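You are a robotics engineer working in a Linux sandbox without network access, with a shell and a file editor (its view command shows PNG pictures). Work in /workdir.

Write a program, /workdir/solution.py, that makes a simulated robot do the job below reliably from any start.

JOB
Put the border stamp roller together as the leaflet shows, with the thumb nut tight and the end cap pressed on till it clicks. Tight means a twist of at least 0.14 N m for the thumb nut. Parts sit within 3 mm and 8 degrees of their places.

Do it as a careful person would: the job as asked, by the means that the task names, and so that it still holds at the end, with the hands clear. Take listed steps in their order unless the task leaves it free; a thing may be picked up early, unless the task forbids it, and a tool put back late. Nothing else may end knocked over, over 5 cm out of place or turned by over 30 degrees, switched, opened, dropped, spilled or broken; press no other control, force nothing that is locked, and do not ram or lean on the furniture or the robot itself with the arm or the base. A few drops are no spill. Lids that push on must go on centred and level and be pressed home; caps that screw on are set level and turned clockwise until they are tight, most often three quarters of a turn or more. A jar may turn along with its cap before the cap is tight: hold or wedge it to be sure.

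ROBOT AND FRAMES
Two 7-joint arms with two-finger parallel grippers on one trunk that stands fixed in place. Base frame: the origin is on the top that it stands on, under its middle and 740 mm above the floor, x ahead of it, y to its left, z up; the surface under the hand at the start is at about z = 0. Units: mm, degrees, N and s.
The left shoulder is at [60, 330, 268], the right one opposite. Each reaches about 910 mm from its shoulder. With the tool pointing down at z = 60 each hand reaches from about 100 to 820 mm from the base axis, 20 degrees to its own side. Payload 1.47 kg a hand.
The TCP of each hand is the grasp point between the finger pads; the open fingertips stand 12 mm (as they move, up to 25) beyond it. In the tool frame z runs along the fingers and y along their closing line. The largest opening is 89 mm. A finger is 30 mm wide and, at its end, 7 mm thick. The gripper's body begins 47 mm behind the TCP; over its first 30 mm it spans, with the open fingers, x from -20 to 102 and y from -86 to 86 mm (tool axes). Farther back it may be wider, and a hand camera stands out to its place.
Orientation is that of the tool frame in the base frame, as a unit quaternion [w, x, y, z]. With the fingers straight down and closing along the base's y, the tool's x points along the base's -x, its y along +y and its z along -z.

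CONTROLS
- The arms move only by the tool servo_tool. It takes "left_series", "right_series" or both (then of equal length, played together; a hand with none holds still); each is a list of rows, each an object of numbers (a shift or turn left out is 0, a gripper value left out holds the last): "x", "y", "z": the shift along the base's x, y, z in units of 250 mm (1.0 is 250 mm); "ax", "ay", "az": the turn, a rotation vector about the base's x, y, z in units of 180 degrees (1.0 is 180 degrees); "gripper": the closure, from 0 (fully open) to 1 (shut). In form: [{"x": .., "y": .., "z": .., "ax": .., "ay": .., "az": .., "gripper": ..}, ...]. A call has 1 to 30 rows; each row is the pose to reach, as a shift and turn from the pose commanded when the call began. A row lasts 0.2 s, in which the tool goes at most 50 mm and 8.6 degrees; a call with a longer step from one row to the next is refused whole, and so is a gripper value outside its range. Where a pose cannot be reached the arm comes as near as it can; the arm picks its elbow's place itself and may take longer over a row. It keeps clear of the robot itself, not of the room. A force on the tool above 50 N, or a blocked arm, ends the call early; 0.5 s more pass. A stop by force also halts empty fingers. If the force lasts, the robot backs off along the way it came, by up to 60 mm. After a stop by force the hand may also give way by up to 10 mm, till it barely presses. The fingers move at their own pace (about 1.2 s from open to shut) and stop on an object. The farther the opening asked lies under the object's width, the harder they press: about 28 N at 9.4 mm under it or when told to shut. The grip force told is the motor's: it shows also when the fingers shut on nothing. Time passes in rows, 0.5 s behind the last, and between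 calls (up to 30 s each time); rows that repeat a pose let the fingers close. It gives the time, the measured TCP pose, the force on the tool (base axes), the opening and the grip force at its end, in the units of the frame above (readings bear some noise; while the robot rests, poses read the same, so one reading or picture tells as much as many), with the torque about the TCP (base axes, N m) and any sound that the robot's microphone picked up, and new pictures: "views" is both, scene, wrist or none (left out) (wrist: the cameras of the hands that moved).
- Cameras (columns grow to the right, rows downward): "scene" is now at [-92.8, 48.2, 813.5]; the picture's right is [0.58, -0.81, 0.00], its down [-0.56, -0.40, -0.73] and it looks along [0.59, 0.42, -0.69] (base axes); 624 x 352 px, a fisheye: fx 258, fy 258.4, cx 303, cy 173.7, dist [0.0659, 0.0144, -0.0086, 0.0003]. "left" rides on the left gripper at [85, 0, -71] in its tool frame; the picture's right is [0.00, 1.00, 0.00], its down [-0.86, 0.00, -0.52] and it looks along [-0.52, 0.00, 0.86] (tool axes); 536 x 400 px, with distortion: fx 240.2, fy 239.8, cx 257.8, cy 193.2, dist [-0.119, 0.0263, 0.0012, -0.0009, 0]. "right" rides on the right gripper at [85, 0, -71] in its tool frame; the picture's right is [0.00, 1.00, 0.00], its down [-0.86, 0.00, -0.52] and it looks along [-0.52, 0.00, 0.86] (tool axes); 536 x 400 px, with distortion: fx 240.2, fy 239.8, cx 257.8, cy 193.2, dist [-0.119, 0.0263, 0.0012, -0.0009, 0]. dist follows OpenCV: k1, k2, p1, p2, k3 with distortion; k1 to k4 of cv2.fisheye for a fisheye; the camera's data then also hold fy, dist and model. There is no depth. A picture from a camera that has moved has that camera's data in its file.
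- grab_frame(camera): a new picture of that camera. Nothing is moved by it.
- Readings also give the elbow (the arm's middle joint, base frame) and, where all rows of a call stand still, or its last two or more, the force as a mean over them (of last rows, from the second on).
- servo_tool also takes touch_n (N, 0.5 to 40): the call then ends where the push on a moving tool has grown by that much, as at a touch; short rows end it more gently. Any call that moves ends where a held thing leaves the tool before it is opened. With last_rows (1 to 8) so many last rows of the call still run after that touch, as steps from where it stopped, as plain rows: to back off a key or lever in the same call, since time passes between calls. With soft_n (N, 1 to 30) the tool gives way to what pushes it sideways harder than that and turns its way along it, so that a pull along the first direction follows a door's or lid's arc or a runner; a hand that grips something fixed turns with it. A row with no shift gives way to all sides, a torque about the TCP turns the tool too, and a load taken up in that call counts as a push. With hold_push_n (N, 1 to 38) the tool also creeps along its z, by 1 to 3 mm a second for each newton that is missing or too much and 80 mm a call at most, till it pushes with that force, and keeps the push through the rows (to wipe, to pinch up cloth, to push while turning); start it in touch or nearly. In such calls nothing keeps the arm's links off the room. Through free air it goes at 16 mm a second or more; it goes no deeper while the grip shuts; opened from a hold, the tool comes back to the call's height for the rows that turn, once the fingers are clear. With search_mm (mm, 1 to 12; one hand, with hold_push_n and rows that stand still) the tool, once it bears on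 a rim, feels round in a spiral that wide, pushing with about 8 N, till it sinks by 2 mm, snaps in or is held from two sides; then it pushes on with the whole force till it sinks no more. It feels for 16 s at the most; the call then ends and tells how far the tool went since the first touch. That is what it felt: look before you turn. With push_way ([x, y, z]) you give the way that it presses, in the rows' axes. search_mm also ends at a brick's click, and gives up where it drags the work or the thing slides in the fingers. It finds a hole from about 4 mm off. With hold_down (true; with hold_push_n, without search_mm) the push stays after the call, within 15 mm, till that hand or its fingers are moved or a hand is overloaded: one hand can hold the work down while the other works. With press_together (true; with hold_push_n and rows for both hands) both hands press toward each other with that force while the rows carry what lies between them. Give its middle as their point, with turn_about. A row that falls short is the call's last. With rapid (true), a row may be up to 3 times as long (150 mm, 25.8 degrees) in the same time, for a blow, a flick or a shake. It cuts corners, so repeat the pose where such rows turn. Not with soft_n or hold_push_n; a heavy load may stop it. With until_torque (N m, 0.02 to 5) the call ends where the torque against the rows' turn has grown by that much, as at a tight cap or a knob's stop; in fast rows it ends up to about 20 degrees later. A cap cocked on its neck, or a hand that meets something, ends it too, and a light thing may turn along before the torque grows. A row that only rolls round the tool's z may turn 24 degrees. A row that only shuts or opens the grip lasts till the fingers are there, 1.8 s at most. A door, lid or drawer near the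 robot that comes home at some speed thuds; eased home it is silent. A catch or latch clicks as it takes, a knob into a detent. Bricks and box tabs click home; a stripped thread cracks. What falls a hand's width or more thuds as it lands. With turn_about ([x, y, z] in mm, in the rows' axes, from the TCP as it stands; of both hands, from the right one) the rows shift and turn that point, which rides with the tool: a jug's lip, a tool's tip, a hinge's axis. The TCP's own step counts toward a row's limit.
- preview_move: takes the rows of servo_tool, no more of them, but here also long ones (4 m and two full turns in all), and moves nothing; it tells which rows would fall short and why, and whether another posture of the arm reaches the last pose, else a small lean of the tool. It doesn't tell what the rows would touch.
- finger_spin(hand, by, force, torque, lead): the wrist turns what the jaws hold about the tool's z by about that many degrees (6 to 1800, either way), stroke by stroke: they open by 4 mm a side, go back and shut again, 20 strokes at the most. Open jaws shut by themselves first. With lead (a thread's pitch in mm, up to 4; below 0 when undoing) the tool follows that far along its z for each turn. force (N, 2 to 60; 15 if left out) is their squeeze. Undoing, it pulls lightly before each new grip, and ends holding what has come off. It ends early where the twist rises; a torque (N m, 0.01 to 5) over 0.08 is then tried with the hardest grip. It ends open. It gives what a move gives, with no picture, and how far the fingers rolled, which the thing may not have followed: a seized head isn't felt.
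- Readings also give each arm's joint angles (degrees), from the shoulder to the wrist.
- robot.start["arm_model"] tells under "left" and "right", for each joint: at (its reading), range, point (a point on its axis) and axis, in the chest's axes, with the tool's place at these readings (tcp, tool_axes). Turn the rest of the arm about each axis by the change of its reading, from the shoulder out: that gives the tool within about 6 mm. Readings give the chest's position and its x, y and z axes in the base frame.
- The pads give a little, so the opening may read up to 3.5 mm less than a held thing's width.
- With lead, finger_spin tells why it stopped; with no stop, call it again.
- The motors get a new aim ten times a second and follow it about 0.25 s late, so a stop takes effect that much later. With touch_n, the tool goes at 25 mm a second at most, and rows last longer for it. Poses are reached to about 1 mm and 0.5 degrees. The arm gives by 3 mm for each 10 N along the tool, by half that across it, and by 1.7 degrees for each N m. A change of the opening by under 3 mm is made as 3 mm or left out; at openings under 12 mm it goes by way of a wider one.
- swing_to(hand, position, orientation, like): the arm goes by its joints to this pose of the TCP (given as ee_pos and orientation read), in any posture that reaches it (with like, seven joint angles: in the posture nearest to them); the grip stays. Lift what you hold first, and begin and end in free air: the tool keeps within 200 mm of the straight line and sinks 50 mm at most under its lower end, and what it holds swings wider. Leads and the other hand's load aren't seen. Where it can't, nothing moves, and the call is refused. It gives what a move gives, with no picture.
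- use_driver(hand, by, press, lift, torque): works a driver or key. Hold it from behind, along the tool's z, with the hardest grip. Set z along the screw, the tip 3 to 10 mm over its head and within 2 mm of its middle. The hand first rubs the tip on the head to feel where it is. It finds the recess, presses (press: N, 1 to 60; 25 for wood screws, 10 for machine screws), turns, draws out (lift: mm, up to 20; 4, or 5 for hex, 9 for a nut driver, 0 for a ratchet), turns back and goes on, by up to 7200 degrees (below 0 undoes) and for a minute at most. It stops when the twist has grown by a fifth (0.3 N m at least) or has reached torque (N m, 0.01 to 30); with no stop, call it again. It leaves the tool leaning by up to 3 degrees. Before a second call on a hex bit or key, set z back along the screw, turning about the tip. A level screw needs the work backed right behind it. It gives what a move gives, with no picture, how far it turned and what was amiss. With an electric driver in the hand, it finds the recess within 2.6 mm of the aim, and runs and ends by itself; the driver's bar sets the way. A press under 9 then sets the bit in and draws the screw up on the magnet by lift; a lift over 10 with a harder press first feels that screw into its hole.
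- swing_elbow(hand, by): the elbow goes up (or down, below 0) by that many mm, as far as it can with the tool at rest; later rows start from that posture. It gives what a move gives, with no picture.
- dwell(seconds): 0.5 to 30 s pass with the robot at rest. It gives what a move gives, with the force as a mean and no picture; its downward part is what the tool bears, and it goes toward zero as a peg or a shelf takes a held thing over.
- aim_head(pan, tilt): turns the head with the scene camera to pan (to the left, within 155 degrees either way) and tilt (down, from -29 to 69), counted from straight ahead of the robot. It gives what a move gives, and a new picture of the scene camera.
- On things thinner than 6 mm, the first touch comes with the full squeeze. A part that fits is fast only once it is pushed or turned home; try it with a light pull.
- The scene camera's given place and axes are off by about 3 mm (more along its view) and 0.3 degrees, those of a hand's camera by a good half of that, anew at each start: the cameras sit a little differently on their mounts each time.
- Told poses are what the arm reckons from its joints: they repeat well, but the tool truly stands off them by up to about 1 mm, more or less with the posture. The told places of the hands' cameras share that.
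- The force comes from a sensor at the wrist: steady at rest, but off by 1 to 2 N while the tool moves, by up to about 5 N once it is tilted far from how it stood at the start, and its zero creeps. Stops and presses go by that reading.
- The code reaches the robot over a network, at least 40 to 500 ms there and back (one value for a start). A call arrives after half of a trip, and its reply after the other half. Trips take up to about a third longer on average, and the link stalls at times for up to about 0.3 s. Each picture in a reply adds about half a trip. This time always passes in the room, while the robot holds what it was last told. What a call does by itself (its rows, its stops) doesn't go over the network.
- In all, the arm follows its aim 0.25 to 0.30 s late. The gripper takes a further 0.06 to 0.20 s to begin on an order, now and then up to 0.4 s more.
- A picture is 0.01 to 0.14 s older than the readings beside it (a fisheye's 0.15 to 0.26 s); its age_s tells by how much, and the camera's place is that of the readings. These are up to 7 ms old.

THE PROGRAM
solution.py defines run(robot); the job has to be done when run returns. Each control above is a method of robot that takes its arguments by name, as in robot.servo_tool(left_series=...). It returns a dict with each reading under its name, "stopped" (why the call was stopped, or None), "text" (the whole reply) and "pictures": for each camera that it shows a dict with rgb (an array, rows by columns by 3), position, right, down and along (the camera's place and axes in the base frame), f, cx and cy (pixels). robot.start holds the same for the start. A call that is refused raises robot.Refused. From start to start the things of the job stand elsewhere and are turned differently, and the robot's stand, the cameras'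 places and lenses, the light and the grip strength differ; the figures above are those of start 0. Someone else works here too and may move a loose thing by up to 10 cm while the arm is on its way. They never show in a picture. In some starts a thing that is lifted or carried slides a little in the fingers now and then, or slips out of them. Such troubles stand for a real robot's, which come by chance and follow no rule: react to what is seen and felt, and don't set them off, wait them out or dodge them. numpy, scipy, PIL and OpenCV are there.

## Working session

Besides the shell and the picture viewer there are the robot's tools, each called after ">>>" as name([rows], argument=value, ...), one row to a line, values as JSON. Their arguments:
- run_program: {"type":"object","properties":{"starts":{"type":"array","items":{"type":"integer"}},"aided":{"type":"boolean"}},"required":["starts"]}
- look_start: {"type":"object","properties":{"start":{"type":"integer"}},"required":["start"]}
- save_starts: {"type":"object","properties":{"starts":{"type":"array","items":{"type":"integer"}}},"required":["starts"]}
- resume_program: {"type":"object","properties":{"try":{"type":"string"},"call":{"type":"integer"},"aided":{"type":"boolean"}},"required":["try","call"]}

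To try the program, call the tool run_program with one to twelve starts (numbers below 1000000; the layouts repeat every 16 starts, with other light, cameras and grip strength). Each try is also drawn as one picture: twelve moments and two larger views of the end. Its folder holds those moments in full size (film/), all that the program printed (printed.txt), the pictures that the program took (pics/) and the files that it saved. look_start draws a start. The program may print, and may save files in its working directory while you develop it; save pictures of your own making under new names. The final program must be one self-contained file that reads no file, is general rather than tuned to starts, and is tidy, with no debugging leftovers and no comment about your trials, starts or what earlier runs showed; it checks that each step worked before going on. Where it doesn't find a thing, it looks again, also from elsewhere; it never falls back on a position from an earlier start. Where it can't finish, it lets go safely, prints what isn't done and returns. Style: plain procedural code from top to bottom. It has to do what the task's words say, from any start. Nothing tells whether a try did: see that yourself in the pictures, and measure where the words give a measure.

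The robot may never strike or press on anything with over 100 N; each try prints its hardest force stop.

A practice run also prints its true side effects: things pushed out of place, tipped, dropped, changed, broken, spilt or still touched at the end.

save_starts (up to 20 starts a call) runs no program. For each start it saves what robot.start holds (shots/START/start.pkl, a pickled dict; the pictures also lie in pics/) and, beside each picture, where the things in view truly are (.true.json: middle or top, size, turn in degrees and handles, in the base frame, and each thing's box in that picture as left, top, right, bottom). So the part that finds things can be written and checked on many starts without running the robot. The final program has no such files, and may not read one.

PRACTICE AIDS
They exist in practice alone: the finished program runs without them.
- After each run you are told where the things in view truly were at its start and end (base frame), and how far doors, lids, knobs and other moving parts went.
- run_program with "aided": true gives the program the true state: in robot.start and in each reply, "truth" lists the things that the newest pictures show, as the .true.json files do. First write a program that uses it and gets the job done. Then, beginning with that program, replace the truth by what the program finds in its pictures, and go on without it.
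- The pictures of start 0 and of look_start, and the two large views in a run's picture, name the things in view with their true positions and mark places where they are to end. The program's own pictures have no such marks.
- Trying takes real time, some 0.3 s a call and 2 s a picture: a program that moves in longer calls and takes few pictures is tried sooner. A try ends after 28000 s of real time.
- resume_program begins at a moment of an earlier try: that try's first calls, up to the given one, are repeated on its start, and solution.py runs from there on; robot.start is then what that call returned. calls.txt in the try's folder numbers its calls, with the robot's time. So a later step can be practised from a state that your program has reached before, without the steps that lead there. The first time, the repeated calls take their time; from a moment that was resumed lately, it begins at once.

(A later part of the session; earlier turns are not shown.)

>>> run_program(starts=[2], aided=true)

```text
start 2: the program ran to its end; ended at 56 s after 51 calls; force stops 0; side effects: none; picture: runs/004_start2/film.png
truly, at the start (base frame, mm): roller frame middle [302.0, 214.0, 40.0], turned -86.0 degrees; green stamp wheel middle [208.0, 121.0, 7.0], turned -100.0 degrees; spacer middle [485.0, -154.0, 5.0], turned -28.0 degrees; yellow stamp wheel middle [456.0, 220.0, 7.0], turned 168.0 degrees; spacer middle [392.0, 198.0, 5.0], turned 127.0 degrees; blue stamp wheel middle [422.0, 112.0, 7.0], turned -147.0 degrees; ink roller middle [396.0, 29.0, 31.0], turned -7.0 degrees; thumb nut middle [392.0, 253.0, 9.0], turned 20.0 degrees; end cap middle [205.0, -85.0, 9.0], turned -139.0 degrees; peg board middle [347.0, -50.0, 18.0], turned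 -90.0 degrees; leaflet middle [623.0, 66.0, 133.0], turned -92.0 degrees; project board middle [337.0, -350.0, 6.0], turned -90.0 degrees
truly, at the end (base frame, mm): roller frame middle [302.0, 214.0, 40.0], turned -86.0 degrees; green stamp wheel middle [208.0, 113.0, 7.0], turned -99.0 degrees; spacer middle [485.0, -154.0, 5.0], turned -28.0 degrees; yellow stamp wheel middle [457.0, 204.0, 7.0], turned 170.0 degrees; spacer middle [392.0, 198.0, 5.0], turned 127.0 degrees; blue stamp wheel middle [422.0, 114.0, 7.0], turned -149.0 degrees; ink roller middle [396.0, 29.0, 31.0], turned -7.0 degrees; thumb nut middle [392.0, 253.0, 9.0], turned 20.0 degrees; end cap middle [205.0, -85.0, 9.0], turned -139.0 degrees; peg board middle [347.0, -50.0, 18.0], turned -90.0 degrees; project board middle [337.0, -350.0, 6.0], turned -90.0 degrees; leaflet middle [623.0, 66.0, 133.0], turned -92.0 degrees; leaflet middle [631.0, -470.0, 133.0], turned -90.0 degrees
'tilt': 0, 'foot_top_z': [0.0, 14.0]}, {'name': 'spacer', 'centre': [485.0, -154.0, 5.0], 'size': [22.0, 22.0, 10.0], 'yaw': -28.0, 'tilt': 0, 'foot_top_z': [0.0, 10.0]}, {'name': 'yellow stamp wheel', 'centre': [456.0, 220.0, 7.0], 'size': [52.0, 51.0, 14.0], 'yaw': 168.0, 'tilt': 0, 'foot_top_z': [0.0, 14.0]}, {'name': 'spacer', 'centre': [392.0, 198.0, 5.0], 'size': [22.0, 22.0, 10.0], 'yaw': 127.0, 'tilt': 0, 'foot_top_z': [0.0, 10.0]}, {'name': 'blue stamp wheel', 'centre': [422.0, 112.0, 7.0], 'size': [52.0, 51.0, 14.0], 'yaw': -147.0, 'tilt': 0, 'foot_top_z': [0.0, 14.0]}, {'name': 'ink roller', 'centre': [396.0, 29.0, 31.0], 'size': [28.0, 28.0, 62.0], 'yaw': -7.0, 'tilt': 0, 'foot_top_z': [0.0, 62.0]}, {'name': 'thumb nut', 'centre': [392.0, 253.0, 9.0], 'size': [28.0, 28.0, 17.0], 'yaw': 20.0, 'tilt':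 0, 'foot_top_z': [0.0, 17.0]}, {'name': 'end cap', 'centre': [205.0, -85.0, 9.0], 'size': [18.0, 18.0, 18.0], 'yaw': -139.0, 'tilt': 0, 'foot_top_z': [0.0, 18.0]}, {'name': 'leaflet', 'centre': [623.0, 66.0, 133.0], 'size': [420.0, 193.0, 265.0], 'yaw': -92.0, 'tilt': 0, 'foot_top_z': [0.0, 265.0]}, {'name': 'peg board', 'centre': [347.0, -50.0, 18.0], 'size': [110.0, 170.0, 35.0], 'yaw': -90.0, 'tilt': 0, 'foot_top_z': [0.0, 35.0]}, {'name': 'project board', 'centre': [337.0, -350.0, 6.0], 'size': [304.0, 240.0, 11.0], 'yaw': -90.0, 'tilt': 0, 'foot_top_z': [0.0, 11.0]}, {'name': 'leaflet', 'centre': [631.0, -470.0, 133.0], 'size': [420.0, 193.0, 265.0], 'yaw': -90.0, 'tilt': 0, 'foot_top_z': [0.0, 265.0]}]
t: 54.2
left_ee_pos: [275.4, -102.0, 112.9]
left_orientation: [-0.089, 0.272, 0.958, 0.026]
left_wrist_force: [0.3, 0.2, -0.4]
left_wrist_torque: [-0.01, 0.03, 0.0]
left_opening: 88.7
left_gripper_force: 0.1
left_joint angles: [175.6, -69.2, -89.9, 108.6, -60.1, 87.1, -109.4]
left_elbow: [337.0, 298.7, 372.1]
left hand out of reach, approached as far as the arm can: row 1 (row 1: joint 1 at its end (1 is at the shoulder); short by 18.0 mm and 0.0 degrees)
right_ee_pos: [329.9, -329.8, 329.4]
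right_orientation: [0.0, -0.001, 1.0, -0.001]
right_wrist_force: [0.0, 0.2, 0.2]
right_wrist_torque: [-0.03, 0.01, 0.0]
right_opening: 88.7
right_gripper_force: 0.1
right_joint angles: [37.1, -46.5, -23.6, 134.4, -17.0, 89.7, -159.6]
right_elbow: [-70.0, -454.9, 505.0]
left joints allow a turn about the tool's z of: [60.0, -280.0]
chest position: [-0.0, 0.2, 268.2]
chest axes: [[1.0, 0.0, 0.0], [0.0, 1.0, 0.0], [0.0, 0.0, 1.0]]
head pan, tilt: [-19.2, 52.5]
```

```bash
cd /workdir/runs/004_start2; ls . pics | head -70 | tr '\n' ' '; head -40 printed.txt | cut -c1-400; head -8 calls.txt | cut -c1-200; cat > /workdir/dev/mont.py <<'EOF'
import sys,pickle,cv2,numpy as np
def load(f):
    if f.endswith('.pkl'): return pickle.load(open(f,'rb'))['rgb'][:,:,::-1].copy()
    return cv2.imread(f)
def mont(ims,cols,out):
    h=max(i.shape[0] for i in ims); w=max(i.shape[1] for i in ims)
    rows=(len(ims)+cols-1)//cols
    M=np.zeros((rows*h,cols*w,3),np.uint8)
    for k,i in enumerate(ims): M[k//cols*h:k//cols*h+i.shape[0],k%cols*w:k%cols*w+i.shape[1]]=i
    cv2.imwrite(out,M)
EOF
python3 -c "
import sys; sys.path.insert(0,'/workdir/dev')
from mont import *
mont([cv2.resize(load(f'leaf{i}{s}.pkl')[::-1,::-1][70:],None,fx=1.6,fy=1.6,interpolation=cv2.INTER_CUBIC) for i in range(3) for s in 'LR'],2,'/workdir/pics/a.png')
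mont([load(f'{n}.pkl') for n in 'frame0 frame1 frame2 frame3 nut spacer yellow blue green roller cap'.split()],3,'/workdir/pics/b.png')
"
```

```text
.: blue.pkl calls.txt cap.pkl film film.png frame0.pkl frame1.pkl frame2.pkl frame3.pkl green.pkl leaf0L.pkl leaf0R.pkl leaf1L.pkl leaf1R.pkl leaf2L.pkl leaf2R.pkl nut.pkl pics printed.txt roller.pkl solution.py spacer.pkl yellow.pkl  pics: 000_left.json 000_left.png 000_right.json 000_right.png 000_scene.json 000_scene.png 003_left.json 003_left.png 006_left.json 006_left.png 008_left.json 008_left.png 010_left.json 010_left.png 013_left.json 013_left.png 015_left.json 015_left.png 019_left.json 019_left.png 021_left.json 021_left.png 023_left.json 023_left.png 025_left.json 025_left.png 030_left.json 030_left.png 035_left.json 035_left.png 040_left.json 040_left.png 044_left.json 044_left.png 049_left.json 049_left.png 054_left.json 054_left.png 059_left.json 059_left.png t: 2.0
left_ee_pos: [336.7, 199.9, 345.7]
left_orientation: [-0.001, 0.0, 1.0, 0.0]
left_wrist_force: [-0.2, 0.0, 0.0]
left_wrist_torque: [-0.01, -0.03, 0.0]
left_opening: 88.7
left_gripper_force: 0.1
left_joint angles: [51.8, -35.8, -18.5, 127.5, -10.7, 87.0, -142.8]
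left_elbow: [-8.0, 442.9, 535.1]
right_ee_pos: [329.5, -330.5, 329.7]
right_orientation: [0.0, 0.0, 1.0, 0.0]
right_wrist_force: [0.0, 0.2, 0.1]
right_wrist_torque: [-0.03, 0.01, 0.0]
right_opening: 88.7
right_gripper_force: 0.1
right_joint angles: [37.0, -46.6, -23.7, 134.4, -16.9, 89.7, -159.7]
right_elbow: [-71.1, -454.9, 503.9]
right joints allow a turn about the tool's z of: [360.0, -90.0]
chest position: [-0.0, 0.2, 268.2]
chest axes: [[1.0, -0.0001, 0.0], [0.0001, 1.0, 0.0], [0.0, 0.0, 1.0]]
head pan, tilt: [-19.2, 52.5]
['stopped', 'text', 't', 'left_ee_pos', 'left_orientation', 'left_wrist_force', 'left_wrist_torque', 'left_opening', 'left_gripper_force', 'left_joint angles', 'left_elbow', 'right_ee_pos', 'right_orientation', 'right_wrist_force', 'right_wrist_torque', 'right_opening', 'right_gripper_force', 'right_joint angles', 'right_elbow', "right joints allow a turn about the tool's z of", 'chest position', 
[616.9 175.1 299.9] [616.30865787 175.         299.89949494]
[616.9 -35.1 300.3] [616.30865787 -35.         299.89949494]
[578.3 -35.3 224.6] [578.05865787 -35.         224.24949494]
[577.7 175.2 224.1] [578.05865787 175.         224.24949494]
[539.4 175.  129.5] [539.85185075 175.         129.29420195]
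[540.  -35.6 129.8] [539.85185075 -35.         129.29420195]
[{'name': 'roller frame', 'centre': [302.0, 214.0, 40.0], 'size': [218.0, 44.0, 81.0], 'yaw': -86.0, 'tilt': 0, 'foot_top_z': [0.0, 81.0]}, {'name': 'green stamp wheel', 'centre': [208.0, 121.0, 7.0], 'size': [52.0, 51.0, 14.0], 'yaw': -100.0, 'tilt': 0, 'foot_top_z': [0.0, 14.0]}, {'name': 'spacer', 'centre': [485.0, -154.0, 5.0], 'size': [22.0, 22.0, 10.0], 'yaw': -28.0, 'tilt': 0, 'foot_top_z':
t: 54.2
left_ee_pos: [275.4, -102.0, 112.9]
left_orientation: [-0.089, 0.272, 0.958, 0.026]
left_wrist_force: [0.3, 0.2, -0.4]
left_wrist_torque: [-0.01, 0.03, 0.0]
left_opening: 88.7
left_gripper_force: 0.1
left_joint angles: [175.6, -69.2, -89.9, 108.6, -60.1, 87.1, -109.4]
left_elbow: [337.0, 298.7, 372.1]
left hand out of reach, approached as far as the arm can: row 1 (row 1: joint 1 at its end (1 is at the shoulder); short by 18.0 mm and 0.0 degrees)
right_ee_pos: [329.9, -329.8, 329.4]
1 2.0 s servo_tool
2 4.5 s servo_tool
3 4.6 s grab_frame
4 6.6 s servo_tool
5 6.8 s grab_frame
6 8.2 s servo_tool
7 8.4 s grab_frame
8 10.4 s servo_tool
```

View /workdir/pics/a.png

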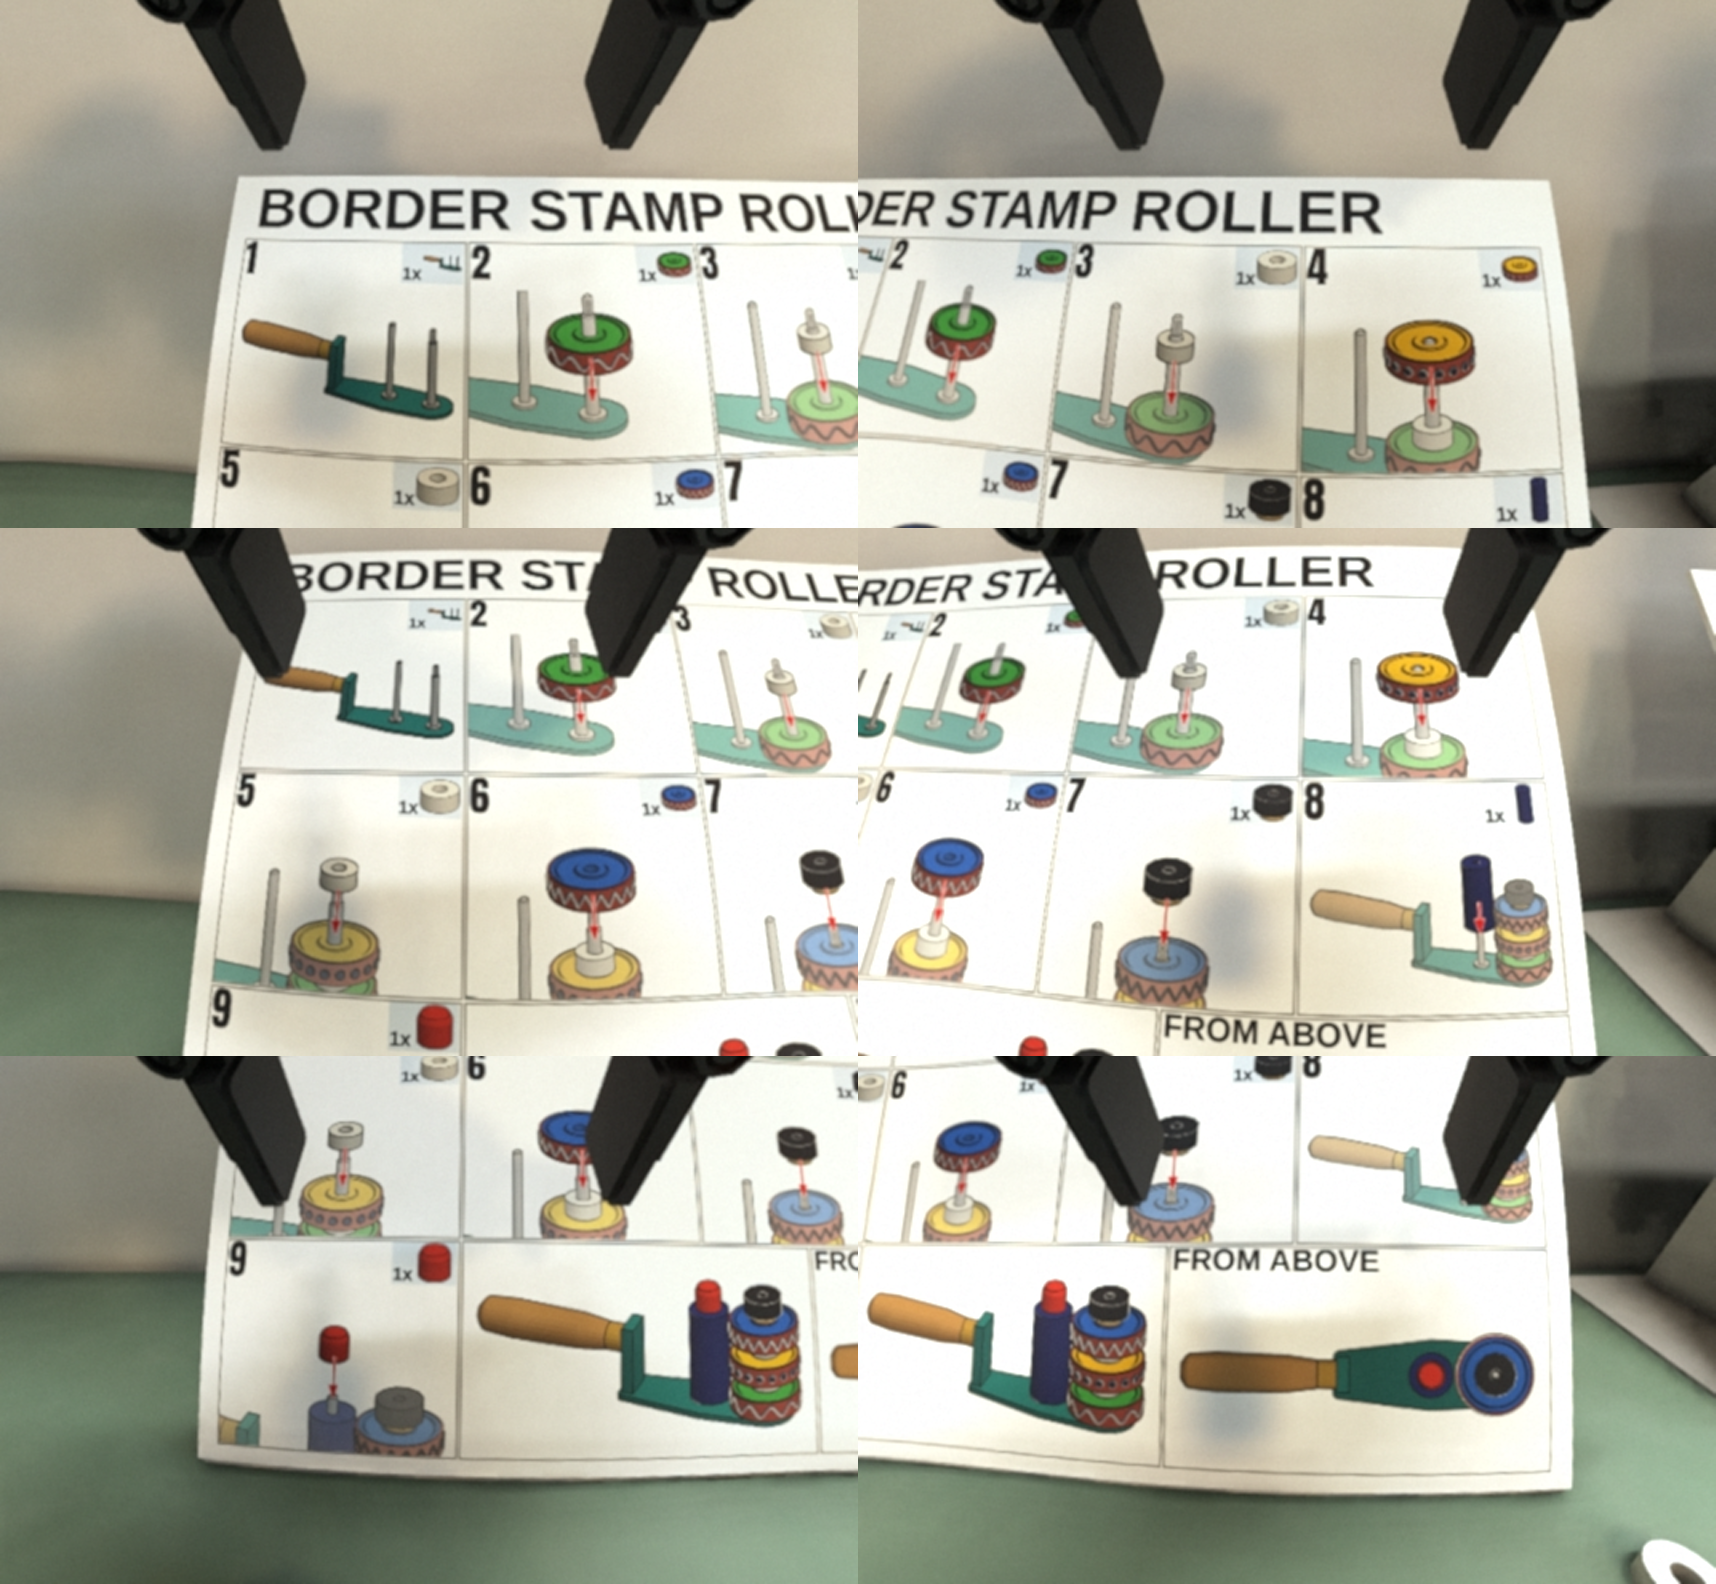

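View /workdir/pics/b.png

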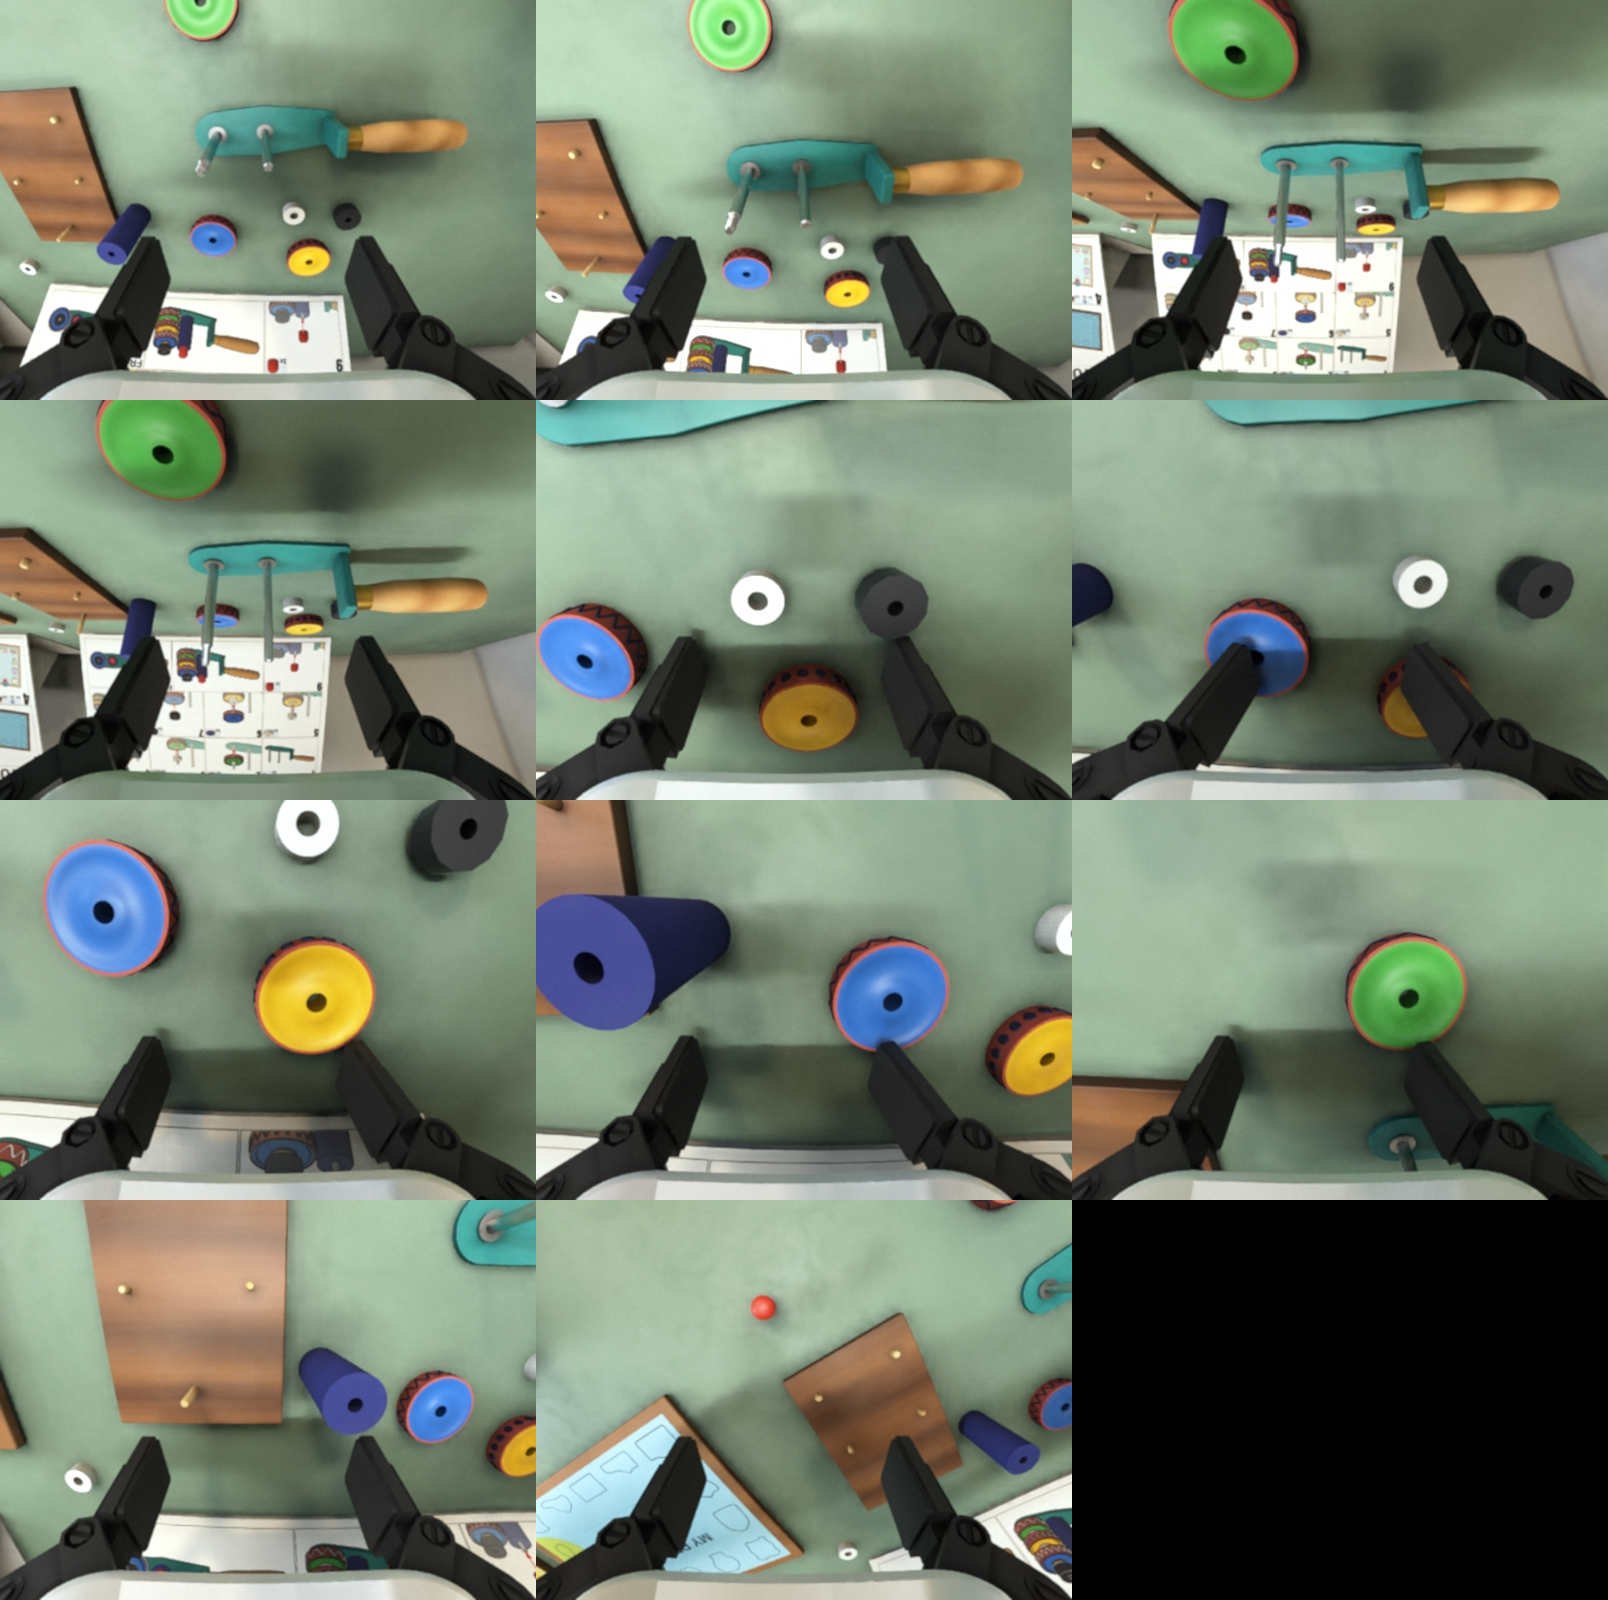

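```bash
cd /workdir; cat > dev/lib1.py <<'EOF'
import numpy as np, cv2, pickle, time
from scipy.spatial.transform import Rotation as Rot
np.set_printoptions(precision=2, suppress=True, linewidth=200)
S = {}
SHOULDER = {'left': np.array([60., 330]), 'right': np.array([60., -330])}
def note(r):
    S['last'] = r
    return r
def wrap(a): return (a+180) % 360-180
def pose(hand, r=None):
    r = r or S['last']
    return np.array(r[hand+'_ee_pos'], float), Rot.from_quat(r[hand+'_orientation'], scalar_first=True).as_matrix()
def down(yaw, pitch=0.0):
    return Rot.from_euler('z', yaw, degrees=True).as_matrix() @ Rot.from_euler('y', 180-pitch, degrees=True).as_matrix()
def angles(R):
    yaw = np.degrees(np.arctan2(-R[0,1], R[1,1]))
    h = np.array([np.cos(np.radians(yaw)), np.sin(np.radians(yaw)), 0])
    return yaw, np.degrees(np.arctan2(R[:,2]@h, -R[2,2]))
def azim(hand, p):
    d = np.array(p[:2])-SHOULDER[hand]; return np.degrees(np.arctan2(d[1], d[0]))
def init(robot):
    S['robot'] = robot; note(robot.start)
def move(hand, p=None, yaw=None, lean=0, grip=None, step=40, turn=8, hold=0, **kw):
    robot = S['robot']
    p0, R0 = pose(hand); y0, l0 = angles(R0)
    p = p0 if p is None else np.array(p, float)
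    yaw = y0 if yaw is None else yaw
    j7 = S['last'][hand+'_joint angles'][6]*(1 if hand=='left' else -1)
    u0 = j7+wrap(y0-azim(hand,p0)-180-j7); u1 = wrap(yaw-azim(hand,p)-180)
    dy = u1-u0+azim(hand,p)-azim(hand,p0)
    n = int(max(1, np.ceil(np.linalg.norm(p-p0)/step), np.ceil(np.hypot(dy, lean-l0)/turn)))
    path = [(p0+(p-p0)*f, down(y0+dy*f, l0+(lean-l0)*f)) for f in [(i+1)/n for i in range(n)] + [1.0]*hold]
    while path:
        part, path = path[:20], path[20:]
        rows = []
        for q, Q in part:
            d = (q-p0)/250; a = Rot.from_matrix(Q@R0.T).as_rotvec()/np.pi
            row = dict(x=d[0], y=d[1], z=d[2], ax=a[0], ay=a[1], az=a[2])
            if grip is not None: row['gripper'] = grip
            rows.append({k: float(v) for k, v in row.items()})
        p0, R0 = part[-1]
        r = note(robot.servo_tool(**{hand+'_series': rows}, **kw))
        odd = [l for l in r['text'].split('\n') if not l.startswith(('t:','left_','right_','chest','head')) and 'joints allow' not in l]
        if odd: print('   !', odd)
        if r['stopped']:
            return r
    return r
def jaws(hand, w, n=1):
    r = note(S['robot'].servo_tool(**{hand+'_series': [{'gripper': float(np.clip(1-w/89, 0, 1))}]*n}))
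    return r
def show(tag, hand):
    r = S['last']; p, R = pose(hand)
    print(tag, r['t'], p, np.array(angles(R)), 'F', r[hand+'_wrist_force'], 'T', r[hand+'_wrist_torque'], 'w', r[hand+'_opening'], r[hand+'_gripper_force'], 'J', [round(v) for v in r[hand+'_joint angles']], 'E', [round(v) for v in r[hand+'_elbow']])
def snap(cam, name):
    r = S['robot'].grab_frame(camera=cam)
    d = dict(r['pictures'][cam]); d['truth'] = r.get('truth'); d['state'] = {k: v for k, v in S['last'].items() if k not in ('pictures',)}; d['hand'] = cam
    pickle.dump(d, open(name+'.pkl', 'wb'))
    return d
CAM = np.array([85., 0, -71])
def unit(a): return np.array([np.cos(np.radians(a)), np.sin(np.radians(a)), 0])
EOF
cat > dev/e2.py <<'EOF'
def run(robot):
    init(robot)
    move('right', [330,-380,330], 30); show('r','right')
    L='left'
    for p,y in [([300,100,200],30),([205,-85,200],0),([205,-85,100],0),([400,-240,120],0),([480,-150,120],0),([480,300,150],40),([350,480,150],60),([200,150,150],30),([150,0,150],0),([300,150,150],0)]:
        move(L,p,y); show(str(p),L)
    for i in range(3):
        move(L,[300,150,150],0); show('again',L)
    for d in [(0.2,0,0)]*3+[(-0.2,0,0)]*3+[(0,0.2,0)]*3+[(0,0,-3)]*3+[(0,0,3)]*2:
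        note(robot.servo_tool(left_series=[dict(x=d[0]/250,y=d[1]/250,z=d[2]/250)])); print(d,pose(L)[0])
    k=0
    ax=np.array([308,126,0.])
    for y in [0,45,90,135,180,225,270]:
        for (back,z,lean) in [(0,112,0),(-70,130,0)]:
            move(L,ax-unit(y)*back+[0,0,z],y,lean); show(f'v{k}',L); snap(L,f'v{k:02d}'); k+=1
    for y,p,l in [(184,[330,200,130],20),(184,[370,200,110],45),(184,[370,200,150],0),(90,[302,290,200],0),(4,[387,214,150],0),(4,[250,180,130],30),(4,[235,180,110],55),(4,[235,160,95],55),(4,[235,260,95],55)]:
        move(L,p,y,l); show(f'v{k}',L); snap(L,f'v{k:02d}'); k+=1
    move(L,[250,200,200],4,0)
    for w in [70,52,40,28,18,0]:
        jaws(L,w); show(f'w{w}',L); snap(L,f'w{w}')
    print(robot.grab_frame(camera='left')['text'])
EOF
cat dev/lib1.py dev/e2.py > solution.py
```

```text
(no output)
```

>>> run_program(starts=[2], aided=true)

```text
start 2: the program ran to its end; ended at 102 s after 90 calls; force stops 0; side effects: none; picture: runs/005_start2/film.png
truly, at the start (base frame, mm): roller frame middle [302.0, 214.0, 40.0], turned -86.0 degrees; green stamp wheel middle [208.0, 121.0, 7.0], turned -100.0 degrees; spacer middle [485.0, -154.0, 5.0], turned -28.0 degrees; yellow stamp wheel middle [456.0, 220.0, 7.0], turned 168.0 degrees; spacer middle [392.0, 198.0, 5.0], turned 127.0 degrees; blue stamp wheel middle [422.0, 112.0, 7.0], turned -147.0 degrees; ink roller middle [396.0, 29.0, 31.0], turned -7.0 degrees; thumb nut middle [392.0, 253.0, 9.0], turned 20.0 degrees; end cap middle [205.0, -85.0, 9.0], turned -139.0 degrees; peg board middle [347.0, -50.0, 18.0], turned -90.0 degrees; leaflet middle [623.0, 66.0, 133.0], turned -92.0 degrees; project board middle [337.0, -350.0, 6.0], turned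 -90.0 degrees
truly, at the end (base frame, mm): roller frame middle [302.0, 214.0, 40.0], turned -86.0 degrees; green stamp wheel middle [208.0, 121.0, 7.0], turned -100.0 degrees; spacer middle [485.0, -154.0, 5.0], turned -28.0 degrees; yellow stamp wheel middle [456.0, 220.0, 7.0], turned 168.0 degrees; spacer middle [392.0, 198.0, 5.0], turned 127.0 degrees; blue stamp wheel middle [422.0, 112.0, 7.0], turned -147.0 degrees; ink roller middle [396.0, 29.0, 31.0], turned -7.0 degrees; thumb nut middle [392.0, 253.0, 9.0], turned 20.0 degrees; end cap middle [205.0, -85.0, 9.0], turned -139.0 degrees; peg board middle [347.0, -50.0, 18.0], turned -90.0 degrees; project board middle [337.0, -350.0, 6.0], turned -90.0 degrees; leaflet middle [631.0, -470.0, 133.0], turned -90.0 degrees; leaflet middle [623.0, 66.0, 133.0], turned -92.0 degrees
 0.3, 0.2] T [-0.04, 0.01, 0.02] w 88.7 0.0 J [-3, 20, 18, 116, 8, 87, 17] E [210, 321, 525]
v16 77.7 [369.9 200.1 149.3] [-175.87    0.34] F [-0.3, 0.4, 0.1] T [-0.05, -0.04, 0.0] w 88.7 0.0 J [-2, -21, 24, 150, 11, 50, 18] E [-1, 307, 558]
v17 81.1 [301.3 290.1 200. ] [89.59 -0.57] F [-0.1, 0.2, 0.0] T [-0.03, -0.03, 0.0] w 88.7 0.0 J [15, -47, -6, 159, -4, 68, -78] E [-110, 382, 506]
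v18 84.3 [387.7 213.4 150.8] [4.01 0.24] F [-0.1, 0.7, 0.1] T [-0.09, -0.01, 0.01] w 88.7 0.2 J [40, -19, -20, 148, -9, 50, -149] E [36, 374, 561]
v19 86.5 [249.5 180.5 129.6] [ 4.3  30.26] F [-0.1, 0.2, 0.0] T [-0.01, -0.02, 0.0] w 88.7 0.0 J [78, -64, -24, 181, -58, 63, -82] E [28, 573, 438]
   ! ['left hand out of reach, approached as far as the arm can: row 2 (row 2: joint 4 at its end (1 is at the shoulder); short by 4.0 mm and 3.0 degrees)']
v20 88.1 [243.6 178.2 123.3] [ 4.32 39.05] F [0.1, 0.2, 0.0] T [-0.02, -0.01, 0.0] w 88.7 0.0 J [128, -96, -57, 181, -89, 120, -58] E [274, 537, 266]
v21 89.5 [236.1 160.4  94.9] [ 4.26 55.34] F [0.1, 0.1, 0.2] T [0.0, 0.02, 0.0] w 88.7 0.2 J [151, -63, -70, 178, -93, 114, -27] E [306, 409, 416]
   ! ['left hand out of reach, approached as far as the arm can: row 1 (row 1: joint 4 at its end (1 is at the shoulder); short by 21.0 mm and 0.0 degrees)']
v22 90.7 [235.2 172.8  94.7] [ 3.85 55.34] F [0.0, 0.2, 0.0] T [0.0, -0.01, 0.0] w 88.7 0.0 J [147, -65, -67, 181, -93, 114, -28] E [302, 431, 409]
   ! ['left hand out of reach, approached as far as the arm can: row 1 (row 1: joint 4 at its end (1 is at the shoulder); short by 16.0 mm and 8.0 degrees)']
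w70 93.2 [235.4 172.7  94.7] [ 3.95 55.34] F [0.0, 0.3, 0.1] T [-0.01, 0.0, -0.01] w 70.1 0.2 J [147, -65, -68, 181, -93, 114, -28] E [302, 431, 410]
w52 94.8 [235.4 172.7  94.7] [ 3.95 55.34] F [0.0, 0.3, 0.1] T [-0.02, 0.0, -0.02] w 52.1 0.0 J [147, -65, -68, 181, -93, 114, -28] E [302, 431, 410]
w40 96.4 [235.4 172.7  94.7] [ 3.95 55.34] F [0.1, 0.2, 0.0] T [0.0, 0.01, 0.0] w 40.0 0.0 J [147, -65, -68, 181, -93, 114, -28] E [302, 431, 410]
w28 97.9 [235.4 172.7  94.7] [ 3.95 55.34] F [0.1, 0.2, 0.0] T [0.0, 0.01, 0.0] w 27.9 0.1 J [147, -65, -68, 181, -93, 114, -28] E [302, 431, 410]
w18 99.5 [235.4 172.7  94.6] [ 3.95 55.34] F [0.0, 0.2, 0.0] T [0.0, 0.0, 0.0] w 18.0 0.1 J [147, -65, -68, 181, -93, 114, -28] E [302, 431, 410]
w0 101.1 [235.4 172.7  94.6] [ 3.95 55.34] F [0.1, 0.3, 0.1] T [-0.01, 0.01, -0.01] w 0.0 22.8 J [147, -65, -68, 181, -93, 114, -28] E [302, 431, 410]
taken
```

```bash
cd /workdir; cat $(ls -d runs/*/ | tail -1)printed.txt | cut -c1-220 | head -62
```

```text
r 10.5 [ 330. -380.  330.] [29.8   0.22] F [0.1, 0.2, -0.1] T [-0.04, 0.01, 0.01] w 88.7 0.0 J [-37, -43, 18, 134, 12, 87, 126] E [-60, -219, 516]
[300, 100, 200] 12.2 [300.2  99.8 200.4] [30.16  0.06] F [-0.2, 0.1, 0.4] T [-0.02, -0.03, -0.01] w 88.7 0.1 J [50, -25, -6, 146, -3, 60, -104] E [14, 393, 555]
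[205, -85, 200] 14.3 [204.4 -84.6 199.9] [-0.34 -0.23] F [0.0, 0.0, -0.1] T [0.0, -0.01, 0.0] w 88.7 0.1 J [64, -4, 7, 126, 1, 58, -110] E [68, 299, 564]
[205, -85, 100] 15.7 [205.6 -85.5  99.5] [0.34 0.11] F [-0.1, 0.1, 0.0] T [-0.01, -0.03, -0.01] w 88.7 0.1 J [63, 6, 8, 133, -1, 41, -108] E [91, 254, 554]
[400, -240, 120] 17.8 [ 400.6 -239.3  120.7] [-0.23 -0.12] F [-0.5, -0.2, -0.2] T [0.0, -0.08, -0.01] w 88.7 0.0 J [57, 45, 3, 69, -3, 66, -120] E [190, 123, 438]
[480, -150, 120] 19.1 [ 479.2 -150.8  119.6] [-0.11  0.  ] F [-0.6, -0.1, 0.2] T [0.01, -0.08, 0.0] w 88.7 0.1 J [48, 39, 1, 80, 0, 61, -131] E [208, 162, 464]
[480, 300, 150] 22.2 [479.4 300.8 149.6] [40.24  0.22] F [0.0, -0.2, 0.1] T [0.04, -0.01, 0.0] w 88.7 0.2 J [21, -4, -17, 135, -2, 48, -135] E [95, 333, 564]
[350, 480, 150] 24.1 [350.7 480.2 150.7] [60.  -0.1] F [0.0, 0.2, 0.4] T [-0.02, 0.0, -0.01] w 88.7 0.0 J [5, -26, -32, 152, -17, 52, -134] E [-24, 366, 551]
[200, 150, 150] 26.8 [199.4 150.2 149.6] [30.02  0.28] F [0.0, 0.1, 0.4] T [-0.02, 0.01, -0.01] w 88.7 0.0 J [44, -48, 9, 168, 8, 60, -104] E [-79, 452, 501]
[150, 0, 150] 28.5 [150.   -1.4 149.2] [ 0.11 -0.34] F [-0.1, 0.2, -0.2] T [-0.03, -0.01, 0.0] w 88.7 0.1 J [55, -19, 19, 149, 9, 49, -112] E [17, 361, 561]
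[300, 150, 150] 30.5 [300.5 150.9 150.5] [-0.11  0.11] F [-0.1, 0.0, 0.0] T [0.01, -0.02, -0.01] w 88.7 0.1 J [40, -28, -4, 157, -2, 51, -142] E [-8, 393, 551]
again 31.4 [300.  149.7 150.5] [-0.11  0.23] F [-0.2, 0.1, -0.1] T [-0.02, -0.03, -0.01] w 88.7 0.0 J [41, -28, -4, 157, -2, 51, -141] E [-8, 393, 551]
again 32.4 [300.1 149.7 149.6] [-0.11 -0.34] F [-0.2, 0.2, -0.1] T [-0.03, -0.02, 0.0] w 88.7 0.2 J [41, -28, -4, 157, -2, 51, -142] E [-6, 391, 552]
again 33.3 [300.4 150.6 150.5] [0.11 0.  ] F [-0.1, 0.3, -0.2] T [-0.04, -0.03, 0.0] w 88.7 0.0 J [40, -28, -4, 157, -2, 51, -141] E [-8, 392, 551]
(0.2, 0, 0) [299.9 150.2 150.3]
(0.2, 0, 0) [300.  150.2 150.3]
(0.2, 0, 0) [300.  150.2 150.3]
(-0.2, 0, 0) [300.  150.2 150.3]
(-0.2, 0, 0) [300.  150.2 150.3]
(-0.2, 0, 0) [300.  150.2 150.3]
(0, 0.2, 0) [300.  150.2 150.3]
(0, 0.2, 0) [300.  150.2 150.3]
(0, 0.2, 0) [300.3 151.3 150.2]
(0, 0, -3) [300.3 151.1 147. ]
(0, 0, -3) [300.  151.3 144. ]
(0, 0, -3) [299.4 151.4 140.9]
(0, 0, 3) [300.3 150.9 144.3]
(0, 0, 3) [299.8 150.9 146.9]
v0 47.1 [307.6 125.8 112.1] [ 0.11 -0.11] F [0.0, 0.2, 0.0] T [-0.03, 0.01, 0.0] w 88.7 0.0 J [42, -18, -3, 156, -1, 42, -139] E [31, 359, 563]
v1 48.7 [379.1 126.5 130.3] [-0.    0.23] F [-0.1, 0.2, 0.0] T [-0.04, -0.01, -0.01] w 88.7 0.0 J [39, -9, -7, 144, -2, 44, -146] E [67, 332, 566]
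v2 50.9 [307.  125.9 111.9] [45.18  0.19] F [-0.3, 0.1, 0.0] T [-0.01, -0.03, 0.0] w 88.7 0.0 J [37, -18, 3, 156, 1, 42, -96] E [25, 353, 563]
v3 52.3 [358.5 175.7 130.4] [44.92 -0.56] F [0.1, 0.1, 0.2] T [-0.03, 0.01, -0.01] w 88.7 0.0 J [32, -18, -5, 152, -1, 45, -107] E [30, 354, 563]
v4 54.5 [307.1 125.6 111. ] [89.92  0.49] F [0.0, 0.2, 0.0] T [-0.03, 0.01, -0.01] w 88.7 0.0 J [30, -18, 10, 156, 4, 42, -53] E [20, 343, 563]
v5 55.9 [307.9 195.9 130.3] [90.   -0.41] F [0.2, 0.3, -0.3] T [-0.03, 0.03, 0.0] w 88.7 0.2 J [26, -30, 2, 162, 2, 48, -63] E [-32, 373, 548]
v6 58.0 [308.6 126.1 112. ] [135.08   0.47] F [0.0, 0.5, -0.5] T [-0.06, -0.01, 0.0] w 88.7 0.0 J [22, -18, 18, 156, 8, 43, -12] E [12, 332, 562]
v7 59.4 [258.3 175.3 130.4] [134.97  -0.27] F [-0.2, 0.2, 0.0] T [-0.02, -0.02, 0.0] w 88.7 0.0 J [25, -40, 14, 167, 11, 52, -16] E [-79, 381, 526]
v8 61.6 [308.4 126.5 111.8] [179.89  -0.11] F [-0.1, 0.1, 0.2] T [-0.03, -0.01, -0.01] w 88.7 0.0 J [13, -20, 28, 156, 14, 42, 29] E [-1, 319, 559]
v9 63.0 [237.9 125.6 130.1] [179.77  -0.11] F [-0.2, 0.5, -0.1] T [-0.05, -0.02, 0.0] w 88.7 0.1 J [21, -37, 30, 163, 22, 52, 32] E [-79, 354, 530]
v10 65.2 [308.  125.4 112.5] [-134.61    0.36] F [0.0, 0.1, 0.1] T [-0.03, -0.01, 0.0] w 88.7 0.0 J [2, -22, 39, 156, 21, 44, 69] E [-16, 299, 554]
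v11 66.7 [257.8  77.1 129.5] [-135.23   -0.27] F [0.0, 0.4, 0.0] T [-0.05, -0.01, -0.01] w 88.7 0.1 J [9, -28, 44, 154, 25, 49, 77] E [-49, 310, 544]
v12 68.9 [308.9 126.  111.7] [-89.68   0.32] F [-0.2, 0.2, 0.0] T [-0.04, -0.03, -0.01] w 88.7 0.0 J [-7, -25, 48, 155, 27, 46, 109] E [-29, 280, 548]
v13 70.3 [307.3  55.6 129.9] [-90.16  -0.24] F [0.0, 0.0, 0.2] T [-0.01, 0.0, -0.01] w 88.7 0.0 J [-10, -19, 58, 145, 22, 48, 121] E [-2, 275, 554]
v14 73.7 [330.1 201.2 130.6] [-176.12   20.06] F [0.0, 0.5, 0.2] T [-0.06, -0.01, 0.01] w 88.7 0.0 J [-1, -11, 20, 143, 12, 66, 15] E [54, 311, 565]
v15 75.5 [370.5 199.3 110.1] [-176.09   44.81] F [0.0, 0.3, 0.2] T [-0.04, 0.01, 0.02] w 88.7 0.0 J [-3, 20, 18, 116, 8, 87, 17] E [210, 321, 525]
v16 77.7 [369.9 200.1 149.3] [-175.87    0.34] F [-0.3, 0.4, 0.1] T [-0.05, -0.04, 0.0] w 88.7 0.0 J [-2, -21, 24, 150, 11, 50, 18] E [-1, 307, 558]
v17 81.1 [301.3 290.1 200. ] [89.59 -0.57] F [-0.1, 0.2, 0.0] T [-0.03, -0.03, 0.0] w 88.7 0.0 J [15, -47, -6, 159, -4, 68, -78] E [-110, 382, 506]
v18 84.3 [387.7 213.4 150.8] [4.01 0.24] F [-0.1, 0.7, 0.1] T [-0.09, -0.01, 0.01] w 88.7 0.2 J [40, -19, -20, 148, -9, 50, -149] E [36, 374, 561]
v19 86.5 [249.5 180.5 129.6] [ 4.3  30.26] F [-0.1, 0.2, 0.0] T [-0.01, -0.02, 0.0] w 88.7 0.0 J [78, -64, -24, 181, -58, 63, -82] E [28, 573, 438]
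   ! ['left hand out of reach, approached as far as the arm can: row 2 (row 2: joint 4 at its end (1 is at the shoulder); short by 4.0 mm and 3.0 degrees)']
v20 88.1 [243.6 178.2 123.3] [ 4.32 39.05] F [0.1, 0.2, 0.0] T [-0.02, -0.01, 0.0] w 88.7 0.0 J [128, -96, -57, 181, -89, 120, -58] E [274, 537, 266]
v21 89.5 [236.1 160.4  94.9] [ 4.26 55.34] F [0.1, 0.1, 0.2] T [0.0, 0.02, 0.0] w 88.7 0.2 J [151, -63, -70, 178, -93, 114, -27] E [306, 409, 416]
   ! ['left hand out of reach, approached as far as the arm can: row 1 (row 1: joint 4 at its end (1 is at the shoulder); short by 21.0 mm and 0.0 degrees)']
v22 90.7 [235.2 172.8  94.7] [ 3.85 55.34] F [0.0, 0.2, 0.0] T [0.0, -0.01, 0.0] w 88.7 0.0 J [147, -65, -67, 181, -93, 114, -28] E [302, 431, 409]
   ! ['left hand out of reach, approached as far as the arm can: row 1 (row 1: joint 4 at its end (1 is at the shoulder); short by 16.0 mm and 8.0 degrees)']
w70 93.2 [235.4 172.7  94.7] [ 3.95 55.34] F [0.0, 0.3, 0.1] T [-0.01, 0.0, -0.01] w 70.1 0.2 J [147, -65, -68, 181, -93, 114, -28] E [302, 431, 410]
w52 94.8 [235.4 172.7  94.7] [ 3.95 55.34] F [0.0, 0.3, 0.1] T [-0.02, 0.0, -0.02] w 52.1 0.0 J [147, -65, -68, 181, -93, 114, -28] E [302, 431, 410]
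w40 96.4 [235.4 172.7  94.7] [ 3.95 55.34] F [0.1, 0.2, 0.0] T [0.0, 0.01, 0.0] w 40.0 0.0 J [147, -65, -68, 181, -93, 114, -28] E [302, 431, 410]
w28 97.9 [235.4 172.7  94.7] [ 3.95 55.34] F [0.1, 0.2, 0.0] T [0.0, 0.01, 0.0] w 27.9 0.1 J [147, -65, -68, 181, -93, 114, -28] E [302, 431, 410]
w18 99.5 [235.4 172.7  94.6] [ 3.95 55.34] F [0.0, 0.2, 0.0] T [0.0, 0.0, 0.0] w 18.0 0.1 J [147, -65, -68, 181, -93, 114, -28] E [302, 431, 410]
w0 101.1 [235.4 172.7  94.6] [ 3.95 55.34] F [0.1, 0.3, 0.1] T [-0.01, 0.01, -0.01] w 0.0 22.8 J [147, -65, -68, 181, -93, 114, -28] E [302, 431, 410]
taken
```

```bash
cd /workdir/runs/005_start2; python3 -c "
import sys; sys.path.insert(0,'/workdir/dev')
from mont import *
mont([load(f'{n}.pkl') for n in 'v00 v01 v04 v05 v06 v15 v16 v19 v21 v12 w28 w0'.split()],3,'/workdir/pics/b.png')
"
```

```text
(no output)
```

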